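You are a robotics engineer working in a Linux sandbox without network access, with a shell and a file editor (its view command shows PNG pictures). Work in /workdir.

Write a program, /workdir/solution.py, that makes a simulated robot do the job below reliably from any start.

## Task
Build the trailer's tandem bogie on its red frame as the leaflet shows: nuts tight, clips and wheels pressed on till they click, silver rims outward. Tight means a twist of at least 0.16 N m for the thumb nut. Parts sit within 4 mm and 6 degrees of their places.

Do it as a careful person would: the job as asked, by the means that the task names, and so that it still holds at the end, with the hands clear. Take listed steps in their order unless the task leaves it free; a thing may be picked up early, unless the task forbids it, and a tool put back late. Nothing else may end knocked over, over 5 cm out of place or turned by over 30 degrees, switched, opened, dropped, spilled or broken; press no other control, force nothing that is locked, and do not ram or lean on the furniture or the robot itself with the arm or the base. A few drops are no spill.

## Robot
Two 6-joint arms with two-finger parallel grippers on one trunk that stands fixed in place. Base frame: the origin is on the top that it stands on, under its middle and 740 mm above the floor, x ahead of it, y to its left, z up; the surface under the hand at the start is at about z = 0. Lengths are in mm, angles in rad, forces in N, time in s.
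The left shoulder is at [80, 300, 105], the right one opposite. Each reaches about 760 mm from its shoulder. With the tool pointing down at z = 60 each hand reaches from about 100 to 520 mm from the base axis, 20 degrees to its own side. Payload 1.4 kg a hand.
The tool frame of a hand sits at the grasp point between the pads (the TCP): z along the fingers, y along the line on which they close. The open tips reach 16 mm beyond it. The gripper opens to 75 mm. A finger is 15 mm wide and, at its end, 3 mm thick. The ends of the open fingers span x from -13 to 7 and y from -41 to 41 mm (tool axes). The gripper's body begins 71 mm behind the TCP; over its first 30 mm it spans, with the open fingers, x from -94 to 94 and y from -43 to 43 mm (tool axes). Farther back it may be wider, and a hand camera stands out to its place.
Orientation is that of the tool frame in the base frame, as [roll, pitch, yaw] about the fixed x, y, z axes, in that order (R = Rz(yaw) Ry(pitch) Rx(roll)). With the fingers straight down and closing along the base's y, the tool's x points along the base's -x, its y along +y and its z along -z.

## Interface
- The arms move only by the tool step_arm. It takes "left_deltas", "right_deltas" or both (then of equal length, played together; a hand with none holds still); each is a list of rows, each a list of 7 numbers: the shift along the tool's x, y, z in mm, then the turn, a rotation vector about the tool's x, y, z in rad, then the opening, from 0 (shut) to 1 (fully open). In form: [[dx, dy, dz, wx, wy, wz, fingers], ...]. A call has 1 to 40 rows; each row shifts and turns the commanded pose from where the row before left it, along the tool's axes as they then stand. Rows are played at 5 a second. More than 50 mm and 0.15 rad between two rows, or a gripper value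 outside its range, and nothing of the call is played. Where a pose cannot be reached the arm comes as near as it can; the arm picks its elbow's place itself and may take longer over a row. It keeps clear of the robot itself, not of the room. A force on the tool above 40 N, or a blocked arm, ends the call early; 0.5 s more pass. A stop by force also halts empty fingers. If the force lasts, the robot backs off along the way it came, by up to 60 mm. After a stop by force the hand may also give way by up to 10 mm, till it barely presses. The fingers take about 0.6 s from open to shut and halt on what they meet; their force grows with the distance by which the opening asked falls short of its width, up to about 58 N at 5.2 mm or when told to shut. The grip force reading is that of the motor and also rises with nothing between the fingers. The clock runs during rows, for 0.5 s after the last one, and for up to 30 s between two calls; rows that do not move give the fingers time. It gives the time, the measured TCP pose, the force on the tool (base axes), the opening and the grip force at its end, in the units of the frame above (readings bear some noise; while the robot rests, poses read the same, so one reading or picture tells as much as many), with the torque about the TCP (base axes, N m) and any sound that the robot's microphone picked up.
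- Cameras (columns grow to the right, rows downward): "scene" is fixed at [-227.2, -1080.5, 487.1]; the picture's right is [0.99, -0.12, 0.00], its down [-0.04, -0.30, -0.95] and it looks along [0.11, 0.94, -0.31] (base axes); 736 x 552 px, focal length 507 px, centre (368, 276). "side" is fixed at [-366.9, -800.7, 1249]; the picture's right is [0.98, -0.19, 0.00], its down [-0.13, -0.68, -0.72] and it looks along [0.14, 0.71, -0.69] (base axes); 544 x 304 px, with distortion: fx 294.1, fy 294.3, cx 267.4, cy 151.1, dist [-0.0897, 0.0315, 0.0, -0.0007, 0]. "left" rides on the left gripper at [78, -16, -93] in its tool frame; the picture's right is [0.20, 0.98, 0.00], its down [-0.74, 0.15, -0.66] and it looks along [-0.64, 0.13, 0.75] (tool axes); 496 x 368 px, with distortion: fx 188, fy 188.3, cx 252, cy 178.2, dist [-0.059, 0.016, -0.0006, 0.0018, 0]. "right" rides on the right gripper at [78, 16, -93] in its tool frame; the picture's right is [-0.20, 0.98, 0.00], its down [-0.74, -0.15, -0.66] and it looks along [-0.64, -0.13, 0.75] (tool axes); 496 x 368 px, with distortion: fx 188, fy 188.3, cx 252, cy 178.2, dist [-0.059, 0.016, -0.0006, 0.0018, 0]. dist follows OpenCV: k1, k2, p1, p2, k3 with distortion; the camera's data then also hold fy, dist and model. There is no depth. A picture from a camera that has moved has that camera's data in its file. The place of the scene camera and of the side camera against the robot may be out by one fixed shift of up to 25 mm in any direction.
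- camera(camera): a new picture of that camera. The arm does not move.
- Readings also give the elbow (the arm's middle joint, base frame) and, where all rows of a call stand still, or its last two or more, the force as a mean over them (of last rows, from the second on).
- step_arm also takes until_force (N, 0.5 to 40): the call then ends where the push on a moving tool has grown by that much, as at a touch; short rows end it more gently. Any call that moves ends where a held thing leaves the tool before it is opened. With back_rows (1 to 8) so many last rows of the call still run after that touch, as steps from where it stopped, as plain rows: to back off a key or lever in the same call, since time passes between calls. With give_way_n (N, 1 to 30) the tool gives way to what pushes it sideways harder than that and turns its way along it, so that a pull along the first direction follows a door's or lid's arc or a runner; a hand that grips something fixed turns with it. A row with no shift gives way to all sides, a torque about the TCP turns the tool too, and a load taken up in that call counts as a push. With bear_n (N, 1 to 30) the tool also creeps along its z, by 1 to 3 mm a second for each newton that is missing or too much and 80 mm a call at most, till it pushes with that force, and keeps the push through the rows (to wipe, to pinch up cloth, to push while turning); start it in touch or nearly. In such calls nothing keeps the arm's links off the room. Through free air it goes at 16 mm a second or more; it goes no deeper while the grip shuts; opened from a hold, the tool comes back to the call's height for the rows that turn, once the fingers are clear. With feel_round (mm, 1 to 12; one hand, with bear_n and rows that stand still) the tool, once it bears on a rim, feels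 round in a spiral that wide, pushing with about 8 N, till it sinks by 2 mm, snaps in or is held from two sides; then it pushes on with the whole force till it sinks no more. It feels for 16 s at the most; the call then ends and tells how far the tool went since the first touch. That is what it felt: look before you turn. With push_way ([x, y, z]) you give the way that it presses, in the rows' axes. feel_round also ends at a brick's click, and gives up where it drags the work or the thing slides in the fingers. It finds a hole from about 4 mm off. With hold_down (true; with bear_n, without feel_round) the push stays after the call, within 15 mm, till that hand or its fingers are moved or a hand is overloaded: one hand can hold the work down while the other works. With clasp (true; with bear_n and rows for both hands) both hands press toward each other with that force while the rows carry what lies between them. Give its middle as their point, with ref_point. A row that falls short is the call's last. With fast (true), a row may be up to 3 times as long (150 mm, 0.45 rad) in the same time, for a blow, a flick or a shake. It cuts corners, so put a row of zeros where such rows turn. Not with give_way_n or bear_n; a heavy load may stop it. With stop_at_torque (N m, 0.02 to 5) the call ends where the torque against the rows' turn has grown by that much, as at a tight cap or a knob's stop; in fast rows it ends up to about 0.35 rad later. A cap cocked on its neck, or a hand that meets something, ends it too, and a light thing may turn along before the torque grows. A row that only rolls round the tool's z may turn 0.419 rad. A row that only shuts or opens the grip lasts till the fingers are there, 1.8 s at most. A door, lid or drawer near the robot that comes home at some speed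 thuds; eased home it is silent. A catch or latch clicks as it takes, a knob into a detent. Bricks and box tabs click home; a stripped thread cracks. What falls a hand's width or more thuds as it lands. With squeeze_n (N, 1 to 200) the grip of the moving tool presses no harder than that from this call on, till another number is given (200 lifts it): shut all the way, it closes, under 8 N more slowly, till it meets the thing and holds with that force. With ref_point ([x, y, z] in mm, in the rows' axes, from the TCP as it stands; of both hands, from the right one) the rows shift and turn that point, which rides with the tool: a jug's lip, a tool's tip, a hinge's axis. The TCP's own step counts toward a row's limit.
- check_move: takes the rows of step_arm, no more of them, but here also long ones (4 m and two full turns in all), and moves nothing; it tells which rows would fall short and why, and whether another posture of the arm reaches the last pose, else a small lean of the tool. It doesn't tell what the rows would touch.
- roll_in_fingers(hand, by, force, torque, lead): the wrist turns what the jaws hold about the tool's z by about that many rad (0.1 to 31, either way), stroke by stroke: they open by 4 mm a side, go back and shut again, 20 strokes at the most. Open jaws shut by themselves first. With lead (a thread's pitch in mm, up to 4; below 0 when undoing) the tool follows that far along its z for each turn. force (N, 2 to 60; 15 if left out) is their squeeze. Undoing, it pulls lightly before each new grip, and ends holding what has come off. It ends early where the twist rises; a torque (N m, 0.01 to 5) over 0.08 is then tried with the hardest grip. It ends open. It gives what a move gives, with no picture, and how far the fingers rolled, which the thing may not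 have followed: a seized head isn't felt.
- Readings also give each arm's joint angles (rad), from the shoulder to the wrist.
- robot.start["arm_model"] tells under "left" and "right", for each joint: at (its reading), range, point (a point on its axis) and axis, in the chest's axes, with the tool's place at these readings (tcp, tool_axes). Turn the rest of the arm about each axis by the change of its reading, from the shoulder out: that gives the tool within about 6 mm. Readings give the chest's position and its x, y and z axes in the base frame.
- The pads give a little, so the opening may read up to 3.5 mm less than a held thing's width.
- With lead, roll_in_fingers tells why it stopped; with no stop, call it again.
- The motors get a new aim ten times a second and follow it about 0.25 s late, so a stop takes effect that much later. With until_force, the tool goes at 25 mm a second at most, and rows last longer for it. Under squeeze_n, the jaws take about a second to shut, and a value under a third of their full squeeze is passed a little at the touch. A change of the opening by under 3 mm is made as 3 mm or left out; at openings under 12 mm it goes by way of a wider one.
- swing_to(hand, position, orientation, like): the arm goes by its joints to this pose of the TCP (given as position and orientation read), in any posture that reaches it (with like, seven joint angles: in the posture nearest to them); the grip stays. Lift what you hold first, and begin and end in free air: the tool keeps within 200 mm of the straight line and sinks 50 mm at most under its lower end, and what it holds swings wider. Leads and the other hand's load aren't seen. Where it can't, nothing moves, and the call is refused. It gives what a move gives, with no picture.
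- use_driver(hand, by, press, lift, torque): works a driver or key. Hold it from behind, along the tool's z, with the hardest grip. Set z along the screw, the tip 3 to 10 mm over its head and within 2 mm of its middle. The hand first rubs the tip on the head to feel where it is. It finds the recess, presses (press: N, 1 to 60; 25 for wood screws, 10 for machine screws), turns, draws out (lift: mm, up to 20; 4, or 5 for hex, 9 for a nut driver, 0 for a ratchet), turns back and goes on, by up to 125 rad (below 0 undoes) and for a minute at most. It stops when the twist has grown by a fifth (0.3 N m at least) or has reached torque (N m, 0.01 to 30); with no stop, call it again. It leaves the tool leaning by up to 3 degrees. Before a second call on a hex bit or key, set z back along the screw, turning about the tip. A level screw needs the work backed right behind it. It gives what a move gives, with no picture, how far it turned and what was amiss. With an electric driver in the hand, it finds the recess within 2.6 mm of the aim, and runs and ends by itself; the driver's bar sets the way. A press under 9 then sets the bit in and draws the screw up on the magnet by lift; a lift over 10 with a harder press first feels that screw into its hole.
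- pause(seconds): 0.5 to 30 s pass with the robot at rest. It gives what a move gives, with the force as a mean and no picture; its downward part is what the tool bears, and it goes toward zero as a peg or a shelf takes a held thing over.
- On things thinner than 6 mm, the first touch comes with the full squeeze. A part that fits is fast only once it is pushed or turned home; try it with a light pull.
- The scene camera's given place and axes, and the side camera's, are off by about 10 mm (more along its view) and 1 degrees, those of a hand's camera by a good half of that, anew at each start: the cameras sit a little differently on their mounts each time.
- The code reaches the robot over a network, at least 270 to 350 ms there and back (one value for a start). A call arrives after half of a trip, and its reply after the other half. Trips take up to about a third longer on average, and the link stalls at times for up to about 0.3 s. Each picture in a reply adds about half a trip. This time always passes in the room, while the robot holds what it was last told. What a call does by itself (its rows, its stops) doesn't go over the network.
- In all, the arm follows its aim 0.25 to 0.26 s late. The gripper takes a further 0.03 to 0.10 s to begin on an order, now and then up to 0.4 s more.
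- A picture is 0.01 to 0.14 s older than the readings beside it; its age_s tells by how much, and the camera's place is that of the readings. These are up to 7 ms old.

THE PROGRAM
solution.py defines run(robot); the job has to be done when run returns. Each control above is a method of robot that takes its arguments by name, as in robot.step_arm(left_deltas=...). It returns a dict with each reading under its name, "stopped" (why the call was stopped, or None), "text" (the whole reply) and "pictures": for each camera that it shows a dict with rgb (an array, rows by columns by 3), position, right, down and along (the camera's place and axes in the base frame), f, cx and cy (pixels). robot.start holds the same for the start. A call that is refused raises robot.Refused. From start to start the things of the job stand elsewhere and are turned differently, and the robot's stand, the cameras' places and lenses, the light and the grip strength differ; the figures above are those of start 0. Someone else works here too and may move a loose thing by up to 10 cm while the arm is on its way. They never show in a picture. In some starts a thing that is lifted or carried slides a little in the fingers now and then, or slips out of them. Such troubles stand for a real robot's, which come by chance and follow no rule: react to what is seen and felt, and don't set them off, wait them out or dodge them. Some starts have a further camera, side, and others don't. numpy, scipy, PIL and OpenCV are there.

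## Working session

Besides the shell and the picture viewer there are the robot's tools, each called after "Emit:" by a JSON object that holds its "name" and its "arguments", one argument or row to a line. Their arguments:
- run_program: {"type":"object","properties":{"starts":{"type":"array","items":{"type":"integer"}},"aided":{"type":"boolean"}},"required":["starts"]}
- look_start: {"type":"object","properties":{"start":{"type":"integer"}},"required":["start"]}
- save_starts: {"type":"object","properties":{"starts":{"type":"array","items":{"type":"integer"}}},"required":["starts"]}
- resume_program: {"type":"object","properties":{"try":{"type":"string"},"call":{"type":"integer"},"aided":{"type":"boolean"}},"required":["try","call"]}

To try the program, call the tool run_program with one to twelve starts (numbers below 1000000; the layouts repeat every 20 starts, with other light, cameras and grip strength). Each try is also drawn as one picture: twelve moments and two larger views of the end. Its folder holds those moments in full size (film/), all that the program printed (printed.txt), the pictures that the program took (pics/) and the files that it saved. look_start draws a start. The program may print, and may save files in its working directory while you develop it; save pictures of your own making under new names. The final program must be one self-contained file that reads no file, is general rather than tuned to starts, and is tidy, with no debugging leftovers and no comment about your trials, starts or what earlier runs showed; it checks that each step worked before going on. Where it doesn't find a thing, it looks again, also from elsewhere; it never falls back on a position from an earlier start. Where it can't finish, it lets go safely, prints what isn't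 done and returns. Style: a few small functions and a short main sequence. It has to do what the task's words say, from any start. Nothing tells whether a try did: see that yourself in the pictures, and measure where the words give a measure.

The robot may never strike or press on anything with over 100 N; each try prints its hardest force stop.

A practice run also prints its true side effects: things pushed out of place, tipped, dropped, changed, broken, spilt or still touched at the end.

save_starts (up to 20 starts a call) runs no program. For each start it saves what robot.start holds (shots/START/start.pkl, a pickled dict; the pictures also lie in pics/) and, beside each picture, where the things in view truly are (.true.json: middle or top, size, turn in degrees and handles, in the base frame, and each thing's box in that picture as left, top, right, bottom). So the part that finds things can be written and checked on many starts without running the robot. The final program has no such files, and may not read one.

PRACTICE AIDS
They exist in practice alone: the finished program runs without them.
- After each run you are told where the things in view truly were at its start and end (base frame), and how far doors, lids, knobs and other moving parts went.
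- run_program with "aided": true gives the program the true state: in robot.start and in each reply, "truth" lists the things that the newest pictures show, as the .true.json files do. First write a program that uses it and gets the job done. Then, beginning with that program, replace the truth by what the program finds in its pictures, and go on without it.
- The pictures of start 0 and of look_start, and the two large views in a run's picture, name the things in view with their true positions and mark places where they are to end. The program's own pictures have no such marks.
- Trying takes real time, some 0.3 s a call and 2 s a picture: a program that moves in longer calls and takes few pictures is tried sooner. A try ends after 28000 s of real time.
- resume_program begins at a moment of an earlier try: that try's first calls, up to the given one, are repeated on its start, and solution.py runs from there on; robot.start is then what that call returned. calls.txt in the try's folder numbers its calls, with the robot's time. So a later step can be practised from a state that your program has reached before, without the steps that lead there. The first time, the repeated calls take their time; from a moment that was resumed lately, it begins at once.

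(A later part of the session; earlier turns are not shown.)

Emit:
{"name": "run_program", "arguments": {
  "starts": [42,54,48,51,40,45,62,74,68,49],
  "aided": true
}}

```text
start 42: the program ran to its end; ended at 91 s after 47 calls; force stops 0; side effects: none; picture: runs/042_start42/film.png
truly, at the start (base frame, mm): bogie frame middle [191.0, -101.0, 35.0], turned 16.0 degrees; clamp washer middle [318.0, 317.0, 4.0], turned 103.0 degrees; leaf spring middle [548.0, 223.0, 11.0], turned 125.0 degrees; clamp washer middle [358.0, 182.0, 4.0], turned -116.0 degrees; axle middle [362.0, -305.0, 23.0], turned -100.0 degrees; axle middle [357.0, -108.0, 16.0], turned 78.0 degrees; thumb nut middle [420.0, -134.0, 6.0], turned 89.0 degrees; thumb nut middle [286.0, 69.0, 6.0], turned 108.0 degrees; trailer wheel middle [173.0, 142.0, 50.0], turned -64.0 degrees; trailer wheel middle [238.0, -292.0, 50.0], turned -115.0 degrees; trailer wheel middle [198.0, 90.0, 50.0], turned -64.0 degrees; trailer wheel middle [214.0, -345.0, 50.0], turned -115.0 degrees; axle clip middle [420.0, 19.0, 7.0], turned -99.0 degrees; axle clip middle [465.0, 264.0, 7.0], turned -171.0 degrees; axle clip middle [374.0, 89.0, 7.0], turned -29.0 degrees; axle rest middle [386.0, -309.0, 13.0], turned -100.0 degrees
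truly, at the end (base frame, mm): bogie frame middle [191.0, -101.0, 35.0], turned 16.0 degrees; leaf spring middle [228.0, 308.0, 11.0], turned -19.0 degrees; clamp washer middle [318.0, 317.0, 4.0], turned 103.0 degrees; leaf spring middle [548.0, 223.0, 11.0], turned 125.0 degrees; axle middle [362.0, -305.0, 23.0], turned -100.0 degrees; axle middle [357.0, -108.0, 16.0], turned 78.0 degrees; thumb nut middle [420.0, -134.0, 6.0], turned 89.0 degrees; thumb nut middle [286.0, 69.0, 6.0], turned 108.0 degrees; trailer wheel middle [173.0, 142.0, 50.0], turned -64.0 degrees; trailer wheel middle [238.0, -292.0, 50.0], turned -115.0 degrees; trailer wheel middle [198.0, 90.0, 50.0], turned -64.0 degrees; trailer wheel middle [214.0, -345.0, 50.0], turned -115.0 degrees; axle clip middle [420.0, 19.0, 7.0], turned -99.0 degrees; axle clip middle [374.0, 89.0, 7.0], turned -29.0 degrees; model fire extinguisher middle [240.0, -485.0, 22.0], turned -90.0 degrees; blue plug middle [140.0, 572.0, 6.0], turned -90.0 degrees
, *arguments)
    ~~~~^^^^^^^^^^^^^^^^^^^
  File "solution.py", line 2029, in advance
    deliver(bench, fetch(bench, kind))
                   ~~~~~^^^^^^^^^^^^^
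  File "solution.py", line 1710, in fetch
    inspect(bench, arm, part)
    ~~~~~~~^^^^^^^^^^^^^^^^^^
  File "solution.py", line 1647, in inspect
    sides = [side, -side] + [np.cross(Z, side) * np.sign(np.cross(side, Z) @ point)] * (kind.shape.radius < 20)
                            ~~~~~~~~~~~~~~~~~~~~~~~~~~~~~~~~~~~~~~~~~~~~~~~~~~~~~~~~~^~~~~~~~~~~~~~~~~~~~~~~~~~
TypeError: can't multiply sequence by non-int of type 'numpy.bool'

cpu 122 calls 47 troubles 0

start 54: the program ran to its end; ended at 85 s after 47 calls; force stops 0; side effects: none; picture: runs/042_start54/film.png
truly, at the start (base frame, mm): bogie frame middle [198.0, -22.0, 35.0], turned 178.0 degrees; leaf spring middle [324.0, 462.0, 11.0], turned 177.0 degrees; clamp washer middle [425.0, 161.0, 8.0], turned -85.0 degrees; leaf spring middle [506.0, 360.0, 13.0], turned 82.0 degrees; axle middle [348.0, 2.0, 16.0], turned -85.0 degrees; axle middle [393.0, -308.0, 16.0], turned -36.0 degrees; thumb nut middle [246.0, 194.0, 6.0], turned 5.0 degrees; thumb nut middle [321.0, 180.0, 6.0], turned 71.0 degrees; trailer wheel middle [256.0, 312.0, 50.0], turned -117.0 degrees; trailer wheel middle [345.0, -151.0, 50.0], turned -74.0 degrees; trailer wheel middle [230.0, 260.0, 50.0], turned -117.0 degrees; trailer wheel middle [361.0, -206.0, 50.0], turned -74.0 degrees; axle clip middle [465.0, 482.0, 7.0], turned -89.0 degrees; axle clip middle [352.0, 294.0, 7.0], turned -39.0 degrees; axle clip middle [489.0, 275.0, 17.0], turned 88.0 degrees; axle clip middle [572.0, 330.0, 7.0], turned 41.0 degrees
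truly, at the end (base frame, mm): bogie frame middle [198.0, -22.0, 35.0], turned 178.0 degrees; leaf spring middle [324.0, 462.0, 11.0], turned 177.0 degrees; leaf spring middle [506.0, 360.0, 13.0], turned 82.0 degrees; axle middle [348.0, 2.0, 16.0], turned -85.0 degrees; axle middle [393.0, -308.0, 16.0], turned -36.0 degrees; thumb nut middle [246.0, 194.0, 6.0], turned 5.0 degrees; thumb nut middle [321.0, 180.0, 6.0], turned 71.0 degrees; trailer wheel middle [256.0, 312.0, 50.0], turned -117.0 degrees; trailer wheel middle [345.0, -151.0, 50.0], turned -74.0 degrees; trailer wheel middle [230.0, 260.0, 50.0], turned -117.0 degrees; trailer wheel middle [361.0, -206.0, 50.0], turned -74.0 degrees; model toolbox middle [285.0, -438.0, 16.0], turned -90.0 degrees; tail lamp middle [292.0, -500.0, 20.0], turned -90.0 degrees; model fire extinguisher middle [290.0, -385.0, 22.0], turned -90.0 degrees; tail lamp middle [292.0, -540.0, 20.0], turned -90.0 degrees; tail lamp block middle [292.0, -520.0, 8.0], turned -90.0 degrees
, *arguments)
    ~~~~^^^^^^^^^^^^^^^^^^^
  File "solution.py", line 2029, in advance
    deliver(bench, fetch(bench, kind))
                   ~~~~~^^^^^^^^^^^^^
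  File "solution.py", line 1710, in fetch
    inspect(bench, arm, part)
    ~~~~~~~^^^^^^^^^^^^^^^^^^
  File "solution.py", line 1647, in inspect
    sides = [side, -side] + [np.cross(Z, side) * np.sign(np.cross(side, Z) @ point)] * (kind.shape.radius < 20)
                            ~~~~~~~~~~~~~~~~~~~~~~~~~~~~~~~~~~~~~~~~~~~~~~~~~~~~~~~~~^~~~~~~~~~~~~~~~~~~~~~~~~~
TypeError: can't multiply sequence by non-int of type 'numpy.bool'

cpu 144 calls 47 troubles 0

start 48: the program ran to its end; ended at 176 s after 85 calls; force stops 0; side effects: none; picture: runs/042_start48/film.png
truly, at the start (base frame, mm): bogie frame middle [453.0, -30.0, 35.0], turned -4.0 degrees; leaf spring middle [434.0, 440.0, 11.0], turned 113.0 degrees; leaf spring middle [325.0, 386.0, 11.0], turned -169.0 degrees; axle middle [142.0, -73.0, 16.0], turned 158.0 degrees; axle middle [405.0, -302.0, 23.0], turned -99.0 degrees; thumb nut middle [620.0, 244.0, 6.0], turned -79.0 degrees; trailer wheel middle [321.0, 226.0, 50.0], turned -91.0 degrees; trailer wheel middle [217.0, -251.0, 50.0], turned -57.0 degrees; trailer wheel middle [321.0, 168.0, 50.0], turned -91.0 degrees; trailer wheel middle [248.0, -299.0, 50.0], turned -57.0 degrees; axle clip middle [401.0, 226.0, 7.0], turned 93.0 degrees; axle clip middle [421.0, -201.0, 7.0], turned 146.0 degrees; axle clip middle [450.0, 228.0, 17.0], turned 127.0 degrees; axle rest middle [381.0, -298.0, 13.0], turned -99.0 degrees; spring rest middle [430.0, 350.0, 12.0], turned -90.0 degrees; wheel cradle middle [321.0, 197.0, 11.0], turned -91.0 degrees
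truly, at the end (base frame, mm): bogie frame middle [418.0, -30.0, 35.0], turned -5.0 degrees; leaf spring middle [434.0, 440.0, 11.0], turned 113.0 degrees; clamp washer middle [239.0, 260.0, 4.0], turned -176.0 degrees; leaf spring middle [325.0, 386.0, 11.0], turned -169.0 degrees; clamp washer middle [250.0, 36.0, 4.0], turned 51.0 degrees; axle middle [142.0, -73.0, 16.0], turned 158.0 degrees; axle middle [405.0, -302.0, 23.0], turned -99.0 degrees; thumb nut middle [620.0, 244.0, 6.0], turned -79.0 degrees; thumb nut middle [501.0, 237.0, 16.0], turned -126.0 degrees; trailer wheel middle [321.0, 226.0, 50.0], turned -91.0 degrees; trailer wheel middle [217.0, -251.0, 50.0], turned -57.0 degrees; trailer wheel middle [321.0, 168.0, 50.0], turned -91.0 degrees; trailer wheel middle [248.0, -299.0, 50.0], turned -57.0 degrees; axle clip middle [296.0, 33.0, 7.0], turned -16.0 degrees; axle clip middle [421.0, -201.0, 7.0], turned 146.0 degrees; axle clip middle [450.0, 228.0, 17.0], turned 127.0 degrees
, *arguments)
    ~~~~^^^^^^^^^^^^^^^^^^^
  File "solution.py", line 2029, in advance
    deliver(bench, fetch(bench, kind))
                   ~~~~~^^^^^^^^^^^^^
  File "solution.py", line 1710, in fetch
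    inspect(bench, arm, part)
    ~~~~~~~^^^^^^^^^^^^^^^^^^
  File "solution.py", line 1647, in inspect
    sides = [side, -side] + [np.cross(Z, side) * np.sign(np.cross(side, Z) @ point)] * (kind.shape.radius < 20)
                            ~~~~~~~~~~~~~~~~~~~~~~~~~~~~~~~~~~~~~~~~~~~~~~~~~~~~~~~~~^~~~~~~~~~~~~~~~~~~~~~~~~~
TypeError: can't multiply sequence by non-int of type 'numpy.bool'

cpu 137 calls 85 troubles 0

start 51: the program ran to its end; ended at 183 s after 90 calls; force stops 0; side effects: none; picture: runs/042_start51/film.png
truly, at the start (base frame, mm): bogie frame middle [462.0, 13.0, 35.0], turned -176.0 degrees; leaf spring middle [507.0, 404.0, 11.0], turned -149.0 degrees; clamp washer middle [488.0, 319.0, 14.0], turned 158.0 degrees; leaf spring middle [410.0, 313.0, 7.0], turned 28.0 degrees; axle middle [251.0, -30.0, 16.0], turned 59.0 degrees; axle middle [571.0, -269.0, 16.0], turned -81.0 degrees; thumb nut middle [349.0, 389.0, 6.0], turned -108.0 degrees; thumb nut middle [356.0, 212.0, 6.0], turned 12.0 degrees; trailer wheel middle [235.0, 216.0, 50.0], turned -90.0 degrees; trailer wheel middle [209.0, -157.0, 50.0], turned -102.0 degrees; trailer wheel middle [236.0, 158.0, 50.0], turned -90.0 degrees; trailer wheel middle [198.0, -213.0, 50.0], turned -102.0 degrees; axle clip middle [301.0, 496.0, 7.0], turned -175.0 degrees; axle clip middle [367.0, 143.0, 7.0], turned 167.0 degrees; axle clip middle [627.0, 355.0, 7.0], turned -51.0 degrees; peg board middle [480.0, 245.0, 8.0], turned -90.0 degrees
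truly, at the end (base frame, mm): bogie frame middle [426.0, 12.0, 35.0], turned -177.0 degrees; leaf spring middle [507.0, 404.0, 11.0], turned -149.0 degrees; clamp washer middle [488.0, 319.0, 14.0], turned 158.0 degrees; leaf spring middle [410.0, 313.0, 7.0], turned 28.0 degrees; clamp washer middle [319.0, 105.0, 4.0], turned -24.0 degrees; axle middle [251.0, -30.0, 16.0], turned 59.0 degrees; axle middle [571.0, -269.0, 16.0], turned -81.0 degrees; thumb nut middle [356.0, 212.0, 6.0], turned 12.0 degrees; trailer wheel middle [235.0, 216.0, 50.0], turned -90.0 degrees; trailer wheel middle [209.0, -157.0, 50.0], turned -102.0 degrees; trailer wheel middle [236.0, 158.0, 50.0], turned -90.0 degrees; trailer wheel middle [198.0, -213.0, 50.0], turned -102.0 degrees; axle clip middle [363.0, 143.0, 7.0], turned 153.0 degrees; axle clip middle [627.0, 355.0, 7.0], turned -51.0 degrees; wheel cradle middle [235.0, 187.0, 11.0], turned -89.0 degrees; wheel cradle middle [203.0, -185.0, 11.0], turned -102.0 degrees
, *arguments)
    ~~~~^^^^^^^^^^^^^^^^^^^
  File "solution.py", line 2029, in advance
    deliver(bench, fetch(bench, kind))
                   ~~~~~^^^^^^^^^^^^^
  File "solution.py", line 1710, in fetch
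    inspect(bench, arm, part)
    ~~~~~~~^^^^^^^^^^^^^^^^^^
  File "solution.py", line 1647, in inspect
    sides = [side, -side] + [np.cross(Z, side) * np.sign(np.cross(side, Z) @ point)] * (kind.shape.radius < 20)
                            ~~~~~~~~~~~~~~~~~~~~~~~~~~~~~~~~~~~~~~~~~~~~~~~~~~~~~~~~~^~~~~~~~~~~~~~~~~~~~~~~~~~
TypeError: can't multiply sequence by non-int of type 'numpy.bool'

cpu 131 calls 90 troubles 0

start 40: the program ran to its end; ended at 172 s after 88 calls; force stops 0; side effects: none; picture: runs/042_start40/film.png
truly, at the start (base frame, mm): bogie frame middle [296.0, -6.0, 35.0], turned -89.0 degrees; leaf spring middle [484.0, 436.0, 11.0], turned 146.0 degrees; clamp washer middle [536.0, 302.0, 4.0], turned 71.0 degrees; leaf spring middle [263.0, 142.0, 11.0], turned 58.0 degrees; clamp washer middle [412.0, 546.0, 4.0], turned 48.0 degrees; axle middle [236.0, -311.0, 16.0], turned -2.0 degrees; axle middle [444.0, -175.0, 23.0], turned -95.0 degrees; thumb nut middle [477.0, 40.0, 6.0], turned -29.0 degrees; thumb nut middle [482.0, -54.0, 6.0], turned 23.0 degrees; trailer wheel middle [243.0, 324.0, 50.0], turned -96.0 degrees; trailer wheel middle [259.0, -117.0, 50.0], turned -105.0 degrees; trailer wheel middle [237.0, 267.0, 50.0], turned -96.0 degrees; trailer wheel middle [244.0, -173.0, 50.0], turned -105.0 degrees; axle clip middle [316.0, 315.0, 7.0], turned -34.0 degrees; axle clip middle [598.0, 330.0, 7.0], turned 138.0 degrees; axle clip middle [281.0, 453.0, 7.0], turned -55.0 degrees
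truly, at the end (base frame, mm): bogie frame middle [308.0, 30.0, 35.0], turned -99.0 degrees; leaf spring middle [484.0, 436.0, 11.0], turned 146.0 degrees; clamp washer middle [536.0, 302.0, 4.0], turned 71.0 degrees; leaf spring middle [263.0, 142.0, 11.0], turned 58.0 degrees; axle middle [236.0, -311.0, 16.0], turned -2.0 degrees; axle middle [444.0, -175.0, 23.0], turned -95.0 degrees; thumb nut middle [477.0, 40.0, 6.0], turned -29.0 degrees; thumb nut middle [482.0, -54.0, 6.0], turned 23.0 degrees; trailer wheel middle [243.0, 324.0, 50.0], turned -96.0 degrees; trailer wheel middle [259.0, -117.0, 50.0], turned -105.0 degrees; trailer wheel middle [237.0, 267.0, 50.0], turned -96.0 degrees; trailer wheel middle [244.0, -173.0, 50.0], turned -105.0 degrees; axle clip middle [316.0, 315.0, 7.0], turned -34.0 degrees; axle clip middle [281.0, 453.0, 7.0], turned -55.0 degrees; model toolbox middle [235.0, -438.0, 16.0], turned -90.0 degrees; tail lamp middle [242.0, -500.0, 20.0], turned -90.0 degrees
, *arguments)
    ~~~~^^^^^^^^^^^^^^^^^^^
  File "solution.py", line 2029, in advance
    deliver(bench, fetch(bench, kind))
                   ~~~~~^^^^^^^^^^^^^
  File "solution.py", line 1710, in fetch
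    inspect(bench, arm, part)
    ~~~~~~~^^^^^^^^^^^^^^^^^^
  File "solution.py", line 1647, in inspect
    sides = [side, -side] + [np.cross(Z, side) * np.sign(np.cross(side, Z) @ point)] * (kind.shape.radius < 20)
                            ~~~~~~~~~~~~~~~~~~~~~~~~~~~~~~~~~~~~~~~~~~~~~~~~~~~~~~~~~^~~~~~~~~~~~~~~~~~~~~~~~~~
TypeError: can't multiply sequence by non-int of type 'numpy.bool'

cpu 131 calls 88 troubles 0

start 45: the program ran to its end; ended at 88 s after 47 calls; force stops 0; side effects: none; picture: runs/042_start45/film.png
truly, at the start (base frame, mm): bogie frame middle [401.0, 66.0, 35.0], turned -82.0 degrees; leaf spring middle [404.0, 571.0, 11.0], turned -178.0 degrees; leaf spring middle [253.0, 555.0, 7.0], turned 174.0 degrees; clamp washer middle [519.0, 197.0, 4.0], turned -149.0 degrees; axle middle [508.0, -227.0, 16.0], turned -174.0 degrees; axle middle [308.0, -56.0, 16.0], turned 170.0 degrees; thumb nut middle [425.0, 180.0, 6.0], turned 129.0 degrees; trailer wheel middle [318.0, 289.0, 50.0], turned -95.0 degrees; trailer wheel middle [278.0, -145.0, 50.0], turned -121.0 degrees; trailer wheel middle [313.0, 231.0, 50.0], turned -95.0 degrees; trailer wheel middle [249.0, -195.0, 50.0], turned -121.0 degrees; axle clip middle [367.0, 422.0, 7.0], turned -153.0 degrees; axle clip middle [406.0, 257.0, 7.0], turned 47.0 degrees; peg board middle [480.0, 295.0, 8.0], turned -90.0 degrees; wheel cradle middle [315.0, 260.0, 11.0], turned -95.0 degrees; model fire extinguisher middle [290.0, -335.0, 22.0], turned -90.0 degrees
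truly, at the end (base frame, mm): bogie frame middle [401.0, 66.0, 35.0], turned -82.0 degrees; leaf spring middle [404.0, 571.0, 11.0], turned -178.0 degrees; leaf spring middle [253.0, 555.0, 7.0], turned 174.0 degrees; clamp washer middle [519.0, 197.0, 4.0], turned -149.0 degrees; axle middle [508.0, -227.0, 16.0], turned -174.0 degrees; axle middle [308.0, -56.0, 16.0], turned 170.0 degrees; thumb nut middle [141.0, 218.0, 6.0], turned 106.0 degrees; trailer wheel middle [318.0, 289.0, 50.0], turned -95.0 degrees; trailer wheel middle [278.0, -145.0, 50.0], turned -121.0 degrees; trailer wheel middle [313.0, 231.0, 50.0], turned -95.0 degrees; trailer wheel middle [249.0, -195.0, 50.0], turned -121.0 degrees; axle clip middle [186.0, 80.0, 7.0], turned -25.0 degrees; axle clip middle [157.0, 348.0, 7.0], turned -159.0 degrees; tail lamp middle [292.0, -450.0, 20.0], turned -90.0 degrees; tail lamp middle [292.0, -490.0, 20.0], turned -90.0 degrees; model toolbox middle [285.0, -388.0, 16.0], turned -90.0 degrees
, *arguments)
    ~~~~^^^^^^^^^^^^^^^^^^^
  File "solution.py", line 2029, in advance
    deliver(bench, fetch(bench, kind))
                   ~~~~~^^^^^^^^^^^^^
  File "solution.py", line 1710, in fetch
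    inspect(bench, arm, part)
    ~~~~~~~^^^^^^^^^^^^^^^^^^
  File "solution.py", line 1647, in inspect
    sides = [side, -side] + [np.cross(Z, side) * np.sign(np.cross(side, Z) @ point)] * (kind.shape.radius < 20)
                            ~~~~~~~~~~~~~~~~~~~~~~~~~~~~~~~~~~~~~~~~~~~~~~~~~~~~~~~~~^~~~~~~~~~~~~~~~~~~~~~~~~~
TypeError: can't multiply sequence by non-int of type 'numpy.bool'

cpu 137 calls 47 troubles 0

start 62: the program ran to its end; ended at 163 s after 80 calls; force stops 0; side effects: none; picture: runs/042_start62/film.png
truly, at the start (base frame, mm): bogie frame middle [191.0, -101.0, 35.0], turned 16.0 degrees; leaf spring middle [228.0, 308.0, 11.0], turned -19.0 degrees; clamp washer middle [318.0, 317.0, 4.0], turned 103.0 degrees; leaf spring middle [548.0, 223.0, 11.0], turned 125.0 degrees; clamp washer middle [358.0, 182.0, 4.0], turned -116.0 degrees; axle middle [362.0, -305.0, 23.0], turned -100.0 degrees; axle middle [357.0, -108.0, 16.0], turned 78.0 degrees; thumb nut middle [420.0, -134.0, 6.0], turned 89.0 degrees; thumb nut middle [286.0, 69.0, 6.0], turned 108.0 degrees; trailer wheel middle [173.0, 142.0, 50.0], turned -64.0 degrees; trailer wheel middle [238.0, -292.0, 50.0], turned -115.0 degrees; trailer wheel middle [198.0, 90.0, 50.0], turned -64.0 degrees; trailer wheel middle [214.0, -345.0, 50.0], turned -115.0 degrees; axle clip middle [420.0, 19.0, 7.0], turned -99.0 degrees; axle clip middle [465.0, 264.0, 7.0], turned -171.0 degrees; axle clip middle [489.0, 396.0, 7.0], turned -61.0 degrees
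truly, at the end (base frame, mm): bogie frame middle [200.0, -102.0, 35.0], turned 17.0 degrees; leaf spring middle [228.0, 308.0, 11.0], turned -19.0 degrees; clamp washer middle [318.0, 317.0, 4.0], turned 103.0 degrees; leaf spring middle [548.0, 223.0, 11.0], turned 125.0 degrees; axle middle [362.0, -305.0, 23.0], turned -100.0 degrees; axle middle [357.0, -108.0, 16.0], turned 78.0 degrees; thumb nut middle [420.0, -134.0, 6.0], turned 89.0 degrees; thumb nut middle [286.0, 69.0, 6.0], turned 108.0 degrees; trailer wheel middle [173.0, 142.0, 50.0], turned -64.0 degrees; trailer wheel middle [238.0, -292.0, 50.0], turned -115.0 degrees; trailer wheel middle [198.0, 90.0, 50.0], turned -64.0 degrees; trailer wheel middle [214.0, -345.0, 50.0], turned -115.0 degrees; axle clip middle [420.0, 19.0, 7.0], turned -99.0 degrees; axle clip middle [465.0, 264.0, 7.0], turned -171.0 degrees; axle clip middle [489.0, 396.0, 7.0], turned -61.0 degrees; axle clip middle [374.0, 89.0, 7.0], turned -29.0 degrees
, *arguments)
    ~~~~^^^^^^^^^^^^^^^^^^^
  File "solution.py", line 2029, in advance
    deliver(bench, fetch(bench, kind))
                   ~~~~~^^^^^^^^^^^^^
  File "solution.py", line 1710, in fetch
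    inspect(bench, arm, part)
    ~~~~~~~^^^^^^^^^^^^^^^^^^
  File "solution.py", line 1647, in inspect
    sides = [side, -side] + [np.cross(Z, side) * np.sign(np.cross(side, Z) @ point)] * (kind.shape.radius < 20)
                            ~~~~~~~~~~~~~~~~~~~~~~~~~~~~~~~~~~~~~~~~~~~~~~~~~~~~~~~~~^~~~~~~~~~~~~~~~~~~~~~~~~~
TypeError: can't multiply sequence by non-int of type 'numpy.bool'

cpu 128 calls 80 troubles 0

start 74: the program ran to its end; ended at 86 s after 47 calls; force stops 0; side effects: none; picture: runs/042_start74/film.png
truly, at the start (base frame, mm): bogie frame middle [198.0, -22.0, 35.0], turned 178.0 degrees; leaf spring middle [324.0, 462.0, 11.0], turned 177.0 degrees; clamp washer middle [425.0, 161.0, 8.0], turned -85.0 degrees; leaf spring middle [506.0, 360.0, 13.0], turned 82.0 degrees; axle middle [348.0, 2.0, 16.0], turned -85.0 degrees; axle middle [393.0, -308.0, 16.0], turned -36.0 degrees; thumb nut middle [321.0, 180.0, 6.0], turned 71.0 degrees; trailer wheel middle [256.0, 312.0, 50.0], turned -117.0 degrees; trailer wheel middle [345.0, -151.0, 50.0], turned -74.0 degrees; trailer wheel middle [230.0, 260.0, 50.0], turned -117.0 degrees; trailer wheel middle [361.0, -206.0, 50.0], turned -74.0 degrees; axle clip middle [465.0, 482.0, 7.0], turned -89.0 degrees; axle clip middle [352.0, 294.0, 7.0], turned -39.0 degrees; axle clip middle [489.0, 275.0, 17.0], turned 88.0 degrees; axle clip middle [572.0, 330.0, 7.0], turned 41.0 degrees; spring rest middle [422.0, 397.0, 12.0], turned -86.0 degrees
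truly, at the end (base frame, mm): bogie frame middle [198.0, -22.0, 35.0], turned 178.0 degrees; leaf spring middle [324.0, 462.0, 11.0], turned 177.0 degrees; leaf spring middle [506.0, 360.0, 13.0], turned 82.0 degrees; axle middle [348.0, 2.0, 16.0], turned -85.0 degrees; axle middle [393.0, -308.0, 16.0], turned -36.0 degrees; thumb nut middle [246.0, 194.0, 6.0], turned 5.0 degrees; thumb nut middle [321.0, 180.0, 6.0], turned 71.0 degrees; trailer wheel middle [256.0, 312.0, 50.0], turned -117.0 degrees; trailer wheel middle [345.0, -151.0, 50.0], turned -74.0 degrees; trailer wheel middle [230.0, 260.0, 50.0], turned -117.0 degrees; trailer wheel middle [361.0, -206.0, 50.0], turned -74.0 degrees; model toolbox middle [285.0, -438.0, 16.0], turned -90.0 degrees; tail lamp middle [292.0, -500.0, 20.0], turned -90.0 degrees; model fire extinguisher middle [290.0, -385.0, 22.0], turned -90.0 degrees; tail lamp middle [292.0, -540.0, 20.0], turned -90.0 degrees; tail lamp block middle [292.0, -520.0, 8.0], turned -90.0 degrees
, *arguments)
    ~~~~^^^^^^^^^^^^^^^^^^^
  File "solution.py", line 2029, in advance
    deliver(bench, fetch(bench, kind))
                   ~~~~~^^^^^^^^^^^^^
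  File "solution.py", line 1710, in fetch
    inspect(bench, arm, part)
    ~~~~~~~^^^^^^^^^^^^^^^^^^
  File "solution.py", line 1647, in inspect
    sides = [side, -side] + [np.cross(Z, side) * np.sign(np.cross(side, Z) @ point)] * (kind.shape.radius < 20)
                            ~~~~~~~~~~~~~~~~~~~~~~~~~~~~~~~~~~~~~~~~~~~~~~~~~~~~~~~~~^~~~~~~~~~~~~~~~~~~~~~~~~~
TypeError: can't multiply sequence by non-int of type 'numpy.bool'

cpu 136 calls 47 troubles 0

start 68: the program ran to its end; ended at 178 s after 90 calls; force stops 0; side effects: none; picture: runs/042_start68/film.png
truly, at the start (base frame, mm): bogie frame middle [453.0, -30.0, 35.0], turned -4.0 degrees; leaf spring middle [434.0, 440.0, 11.0], turned 113.0 degrees; leaf spring middle [325.0, 386.0, 11.0], turned -169.0 degrees; axle middle [142.0, -73.0, 16.0], turned 158.0 degrees; axle middle [405.0, -302.0, 23.0], turned -99.0 degrees; thumb nut middle [620.0, 244.0, 6.0], turned -79.0 degrees; thumb nut middle [501.0, 237.0, 16.0], turned -126.0 degrees; trailer wheel middle [321.0, 226.0, 50.0], turned -91.0 degrees; trailer wheel middle [217.0, -251.0, 50.0], turned -57.0 degrees; trailer wheel middle [321.0, 168.0, 50.0], turned -91.0 degrees; trailer wheel middle [248.0, -299.0, 50.0], turned -57.0 degrees; axle clip middle [296.0, 33.0, 7.0], turned -16.0 degrees; axle clip middle [401.0, 226.0, 7.0], turned 93.0 degrees; axle clip middle [421.0, -201.0, 7.0], turned 146.0 degrees; axle clip middle [450.0, 228.0, 17.0], turned 127.0 degrees; axle rest middle [381.0, -298.0, 13.0], turned -99.0 degrees
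truly, at the end (base frame, mm): bogie frame middle [419.0, -31.0, 35.0], turned -5.0 degrees; leaf spring middle [434.0, 440.0, 11.0], turned 113.0 degrees; clamp washer middle [239.0, 260.0, 4.0], turned -176.0 degrees; leaf spring middle [325.0, 386.0, 11.0], turned -169.0 degrees; clamp washer middle [250.0, 36.0, 4.0], turned 51.0 degrees; axle middle [142.0, -73.0, 16.0], turned 158.0 degrees; axle middle [405.0, -302.0, 23.0], turned -99.0 degrees; thumb nut middle [620.0, 244.0, 6.0], turned -79.0 degrees; thumb nut middle [501.0, 237.0, 16.0], turned -126.0 degrees; trailer wheel middle [321.0, 226.0, 50.0], turned -91.0 degrees; trailer wheel middle [217.0, -251.0, 50.0], turned -57.0 degrees; trailer wheel middle [321.0, 168.0, 50.0], turned -91.0 degrees; trailer wheel middle [248.0, -299.0, 50.0], turned -57.0 degrees; axle clip middle [296.0, 33.0, 7.0], turned -16.0 degrees; axle clip middle [401.0, 226.0, 7.0], turned 93.0 degrees; axle clip middle [421.0, -201.0, 7.0], turned 146.0 degrees
, *arguments)
    ~~~~^^^^^^^^^^^^^^^^^^^
  File "solution.py", line 2029, in advance
    deliver(bench, fetch(bench, kind))
                   ~~~~~^^^^^^^^^^^^^
  File "solution.py", line 1710, in fetch
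    inspect(bench, arm, part)
    ~~~~~~~^^^^^^^^^^^^^^^^^^
  File "solution.py", line 1647, in inspect
    sides = [side, -side] + [np.cross(Z, side) * np.sign(np.cross(side, Z) @ point)] * (kind.shape.radius < 20)
                            ~~~~~~~~~~~~~~~~~~~~~~~~~~~~~~~~~~~~~~~~~~~~~~~~~~~~~~~~~^~~~~~~~~~~~~~~~~~~~~~~~~~
TypeError: can't multiply sequence by non-int of type 'numpy.bool'

cpu 137 calls 90 troubles 0

start 49: the program ran to its end; ended at 88 s after 47 calls; force stops 0; side effects: none; picture: runs/042_start49/film.png
truly, at the start (base frame, mm): bogie frame middle [254.0, -120.0, 35.0], turned 80.0 degrees; leaf spring middle [287.0, 301.0, 11.0], turned -105.0 degrees; clamp washer middle [530.0, -97.0, 4.0], turned 117.0 degrees; leaf spring middle [546.0, 118.0, 7.0], turned 170.0 degrees; clamp washer middle [406.0, 183.0, 4.0], turned 145.0 degrees; axle middle [432.0, -283.0, 23.0], turned -69.0 degrees; axle middle [477.0, -266.0, 23.0], turned -69.0 degrees; thumb nut middle [293.0, 28.0, 6.0], turned -37.0 degrees; thumb nut middle [565.0, 229.0, 6.0], turned -138.0 degrees; trailer wheel middle [284.0, 194.0, 50.0], turned -107.0 degrees; trailer wheel middle [294.0, -292.0, 50.0], turned -87.0 degrees; trailer wheel middle [268.0, 139.0, 50.0], turned -107.0 degrees; trailer wheel middle [297.0, -350.0, 50.0], turned -87.0 degrees; axle clip middle [468.0, 213.0, 17.0], turned 47.0 degrees; axle clip middle [359.0, 54.0, 7.0], turned 114.0 degrees; axle clip middle [408.0, 224.0, 7.0], turned 154.0 degrees
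truly, at the end (base frame, mm): bogie frame middle [254.0, -120.0, 35.0], turned 80.0 degrees; leaf spring middle [287.0, 301.0, 11.0], turned -105.0 degrees; clamp washer middle [530.0, -97.0, 4.0], turned 117.0 degrees; leaf spring middle [546.0, 118.0, 7.0], turned 170.0 degrees; axle middle [432.0, -283.0, 23.0], turned -69.0 degrees; axle middle [477.0, -266.0, 23.0], turned -69.0 degrees; thumb nut middle [293.0, 28.0, 6.0], turned -37.0 degrees; thumb nut middle [565.0, 229.0, 6.0], turned -138.0 degrees; trailer wheel middle [284.0, 194.0, 50.0], turned -107.0 degrees; trailer wheel middle [294.0, -292.0, 50.0], turned -87.0 degrees; trailer wheel middle [268.0, 139.0, 50.0], turned -107.0 degrees; trailer wheel middle [297.0, -350.0, 50.0], turned -87.0 degrees; axle clip middle [468.0, 213.0, 17.0], turned 47.0 degrees; axle clip middle [359.0, 54.0, 7.0], turned 114.0 degrees; axle clip middle [408.0, 224.0, 7.0], turned 154.0 degrees; axle clip middle [511.0, -17.0, 7.0], turned -96.0 degrees
, *arguments)
    ~~~~^^^^^^^^^^^^^^^^^^^
  File "solution.py", line 2029, in advance
    deliver(bench, fetch(bench, kind))
                   ~~~~~^^^^^^^^^^^^^
  File "solution.py", line 1710, in fetch
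    inspect(bench, arm, part)
    ~~~~~~~^^^^^^^^^^^^^^^^^^
  File "solution.py", line 1647, in inspect
    sides = [side, -side] + [np.cross(Z, side) * np.sign(np.cross(side, Z) @ point)] * (kind.shape.radius < 20)
                            ~~~~~~~~~~~~~~~~~~~~~~~~~~~~~~~~~~~~~~~~~~~~~~~~~~~~~~~~~^~~~~~~~~~~~~~~~~~~~~~~~~~
TypeError: can't multiply sequence by non-int of type 'numpy.bool'

cpu 125 calls 47 troubles 0
```

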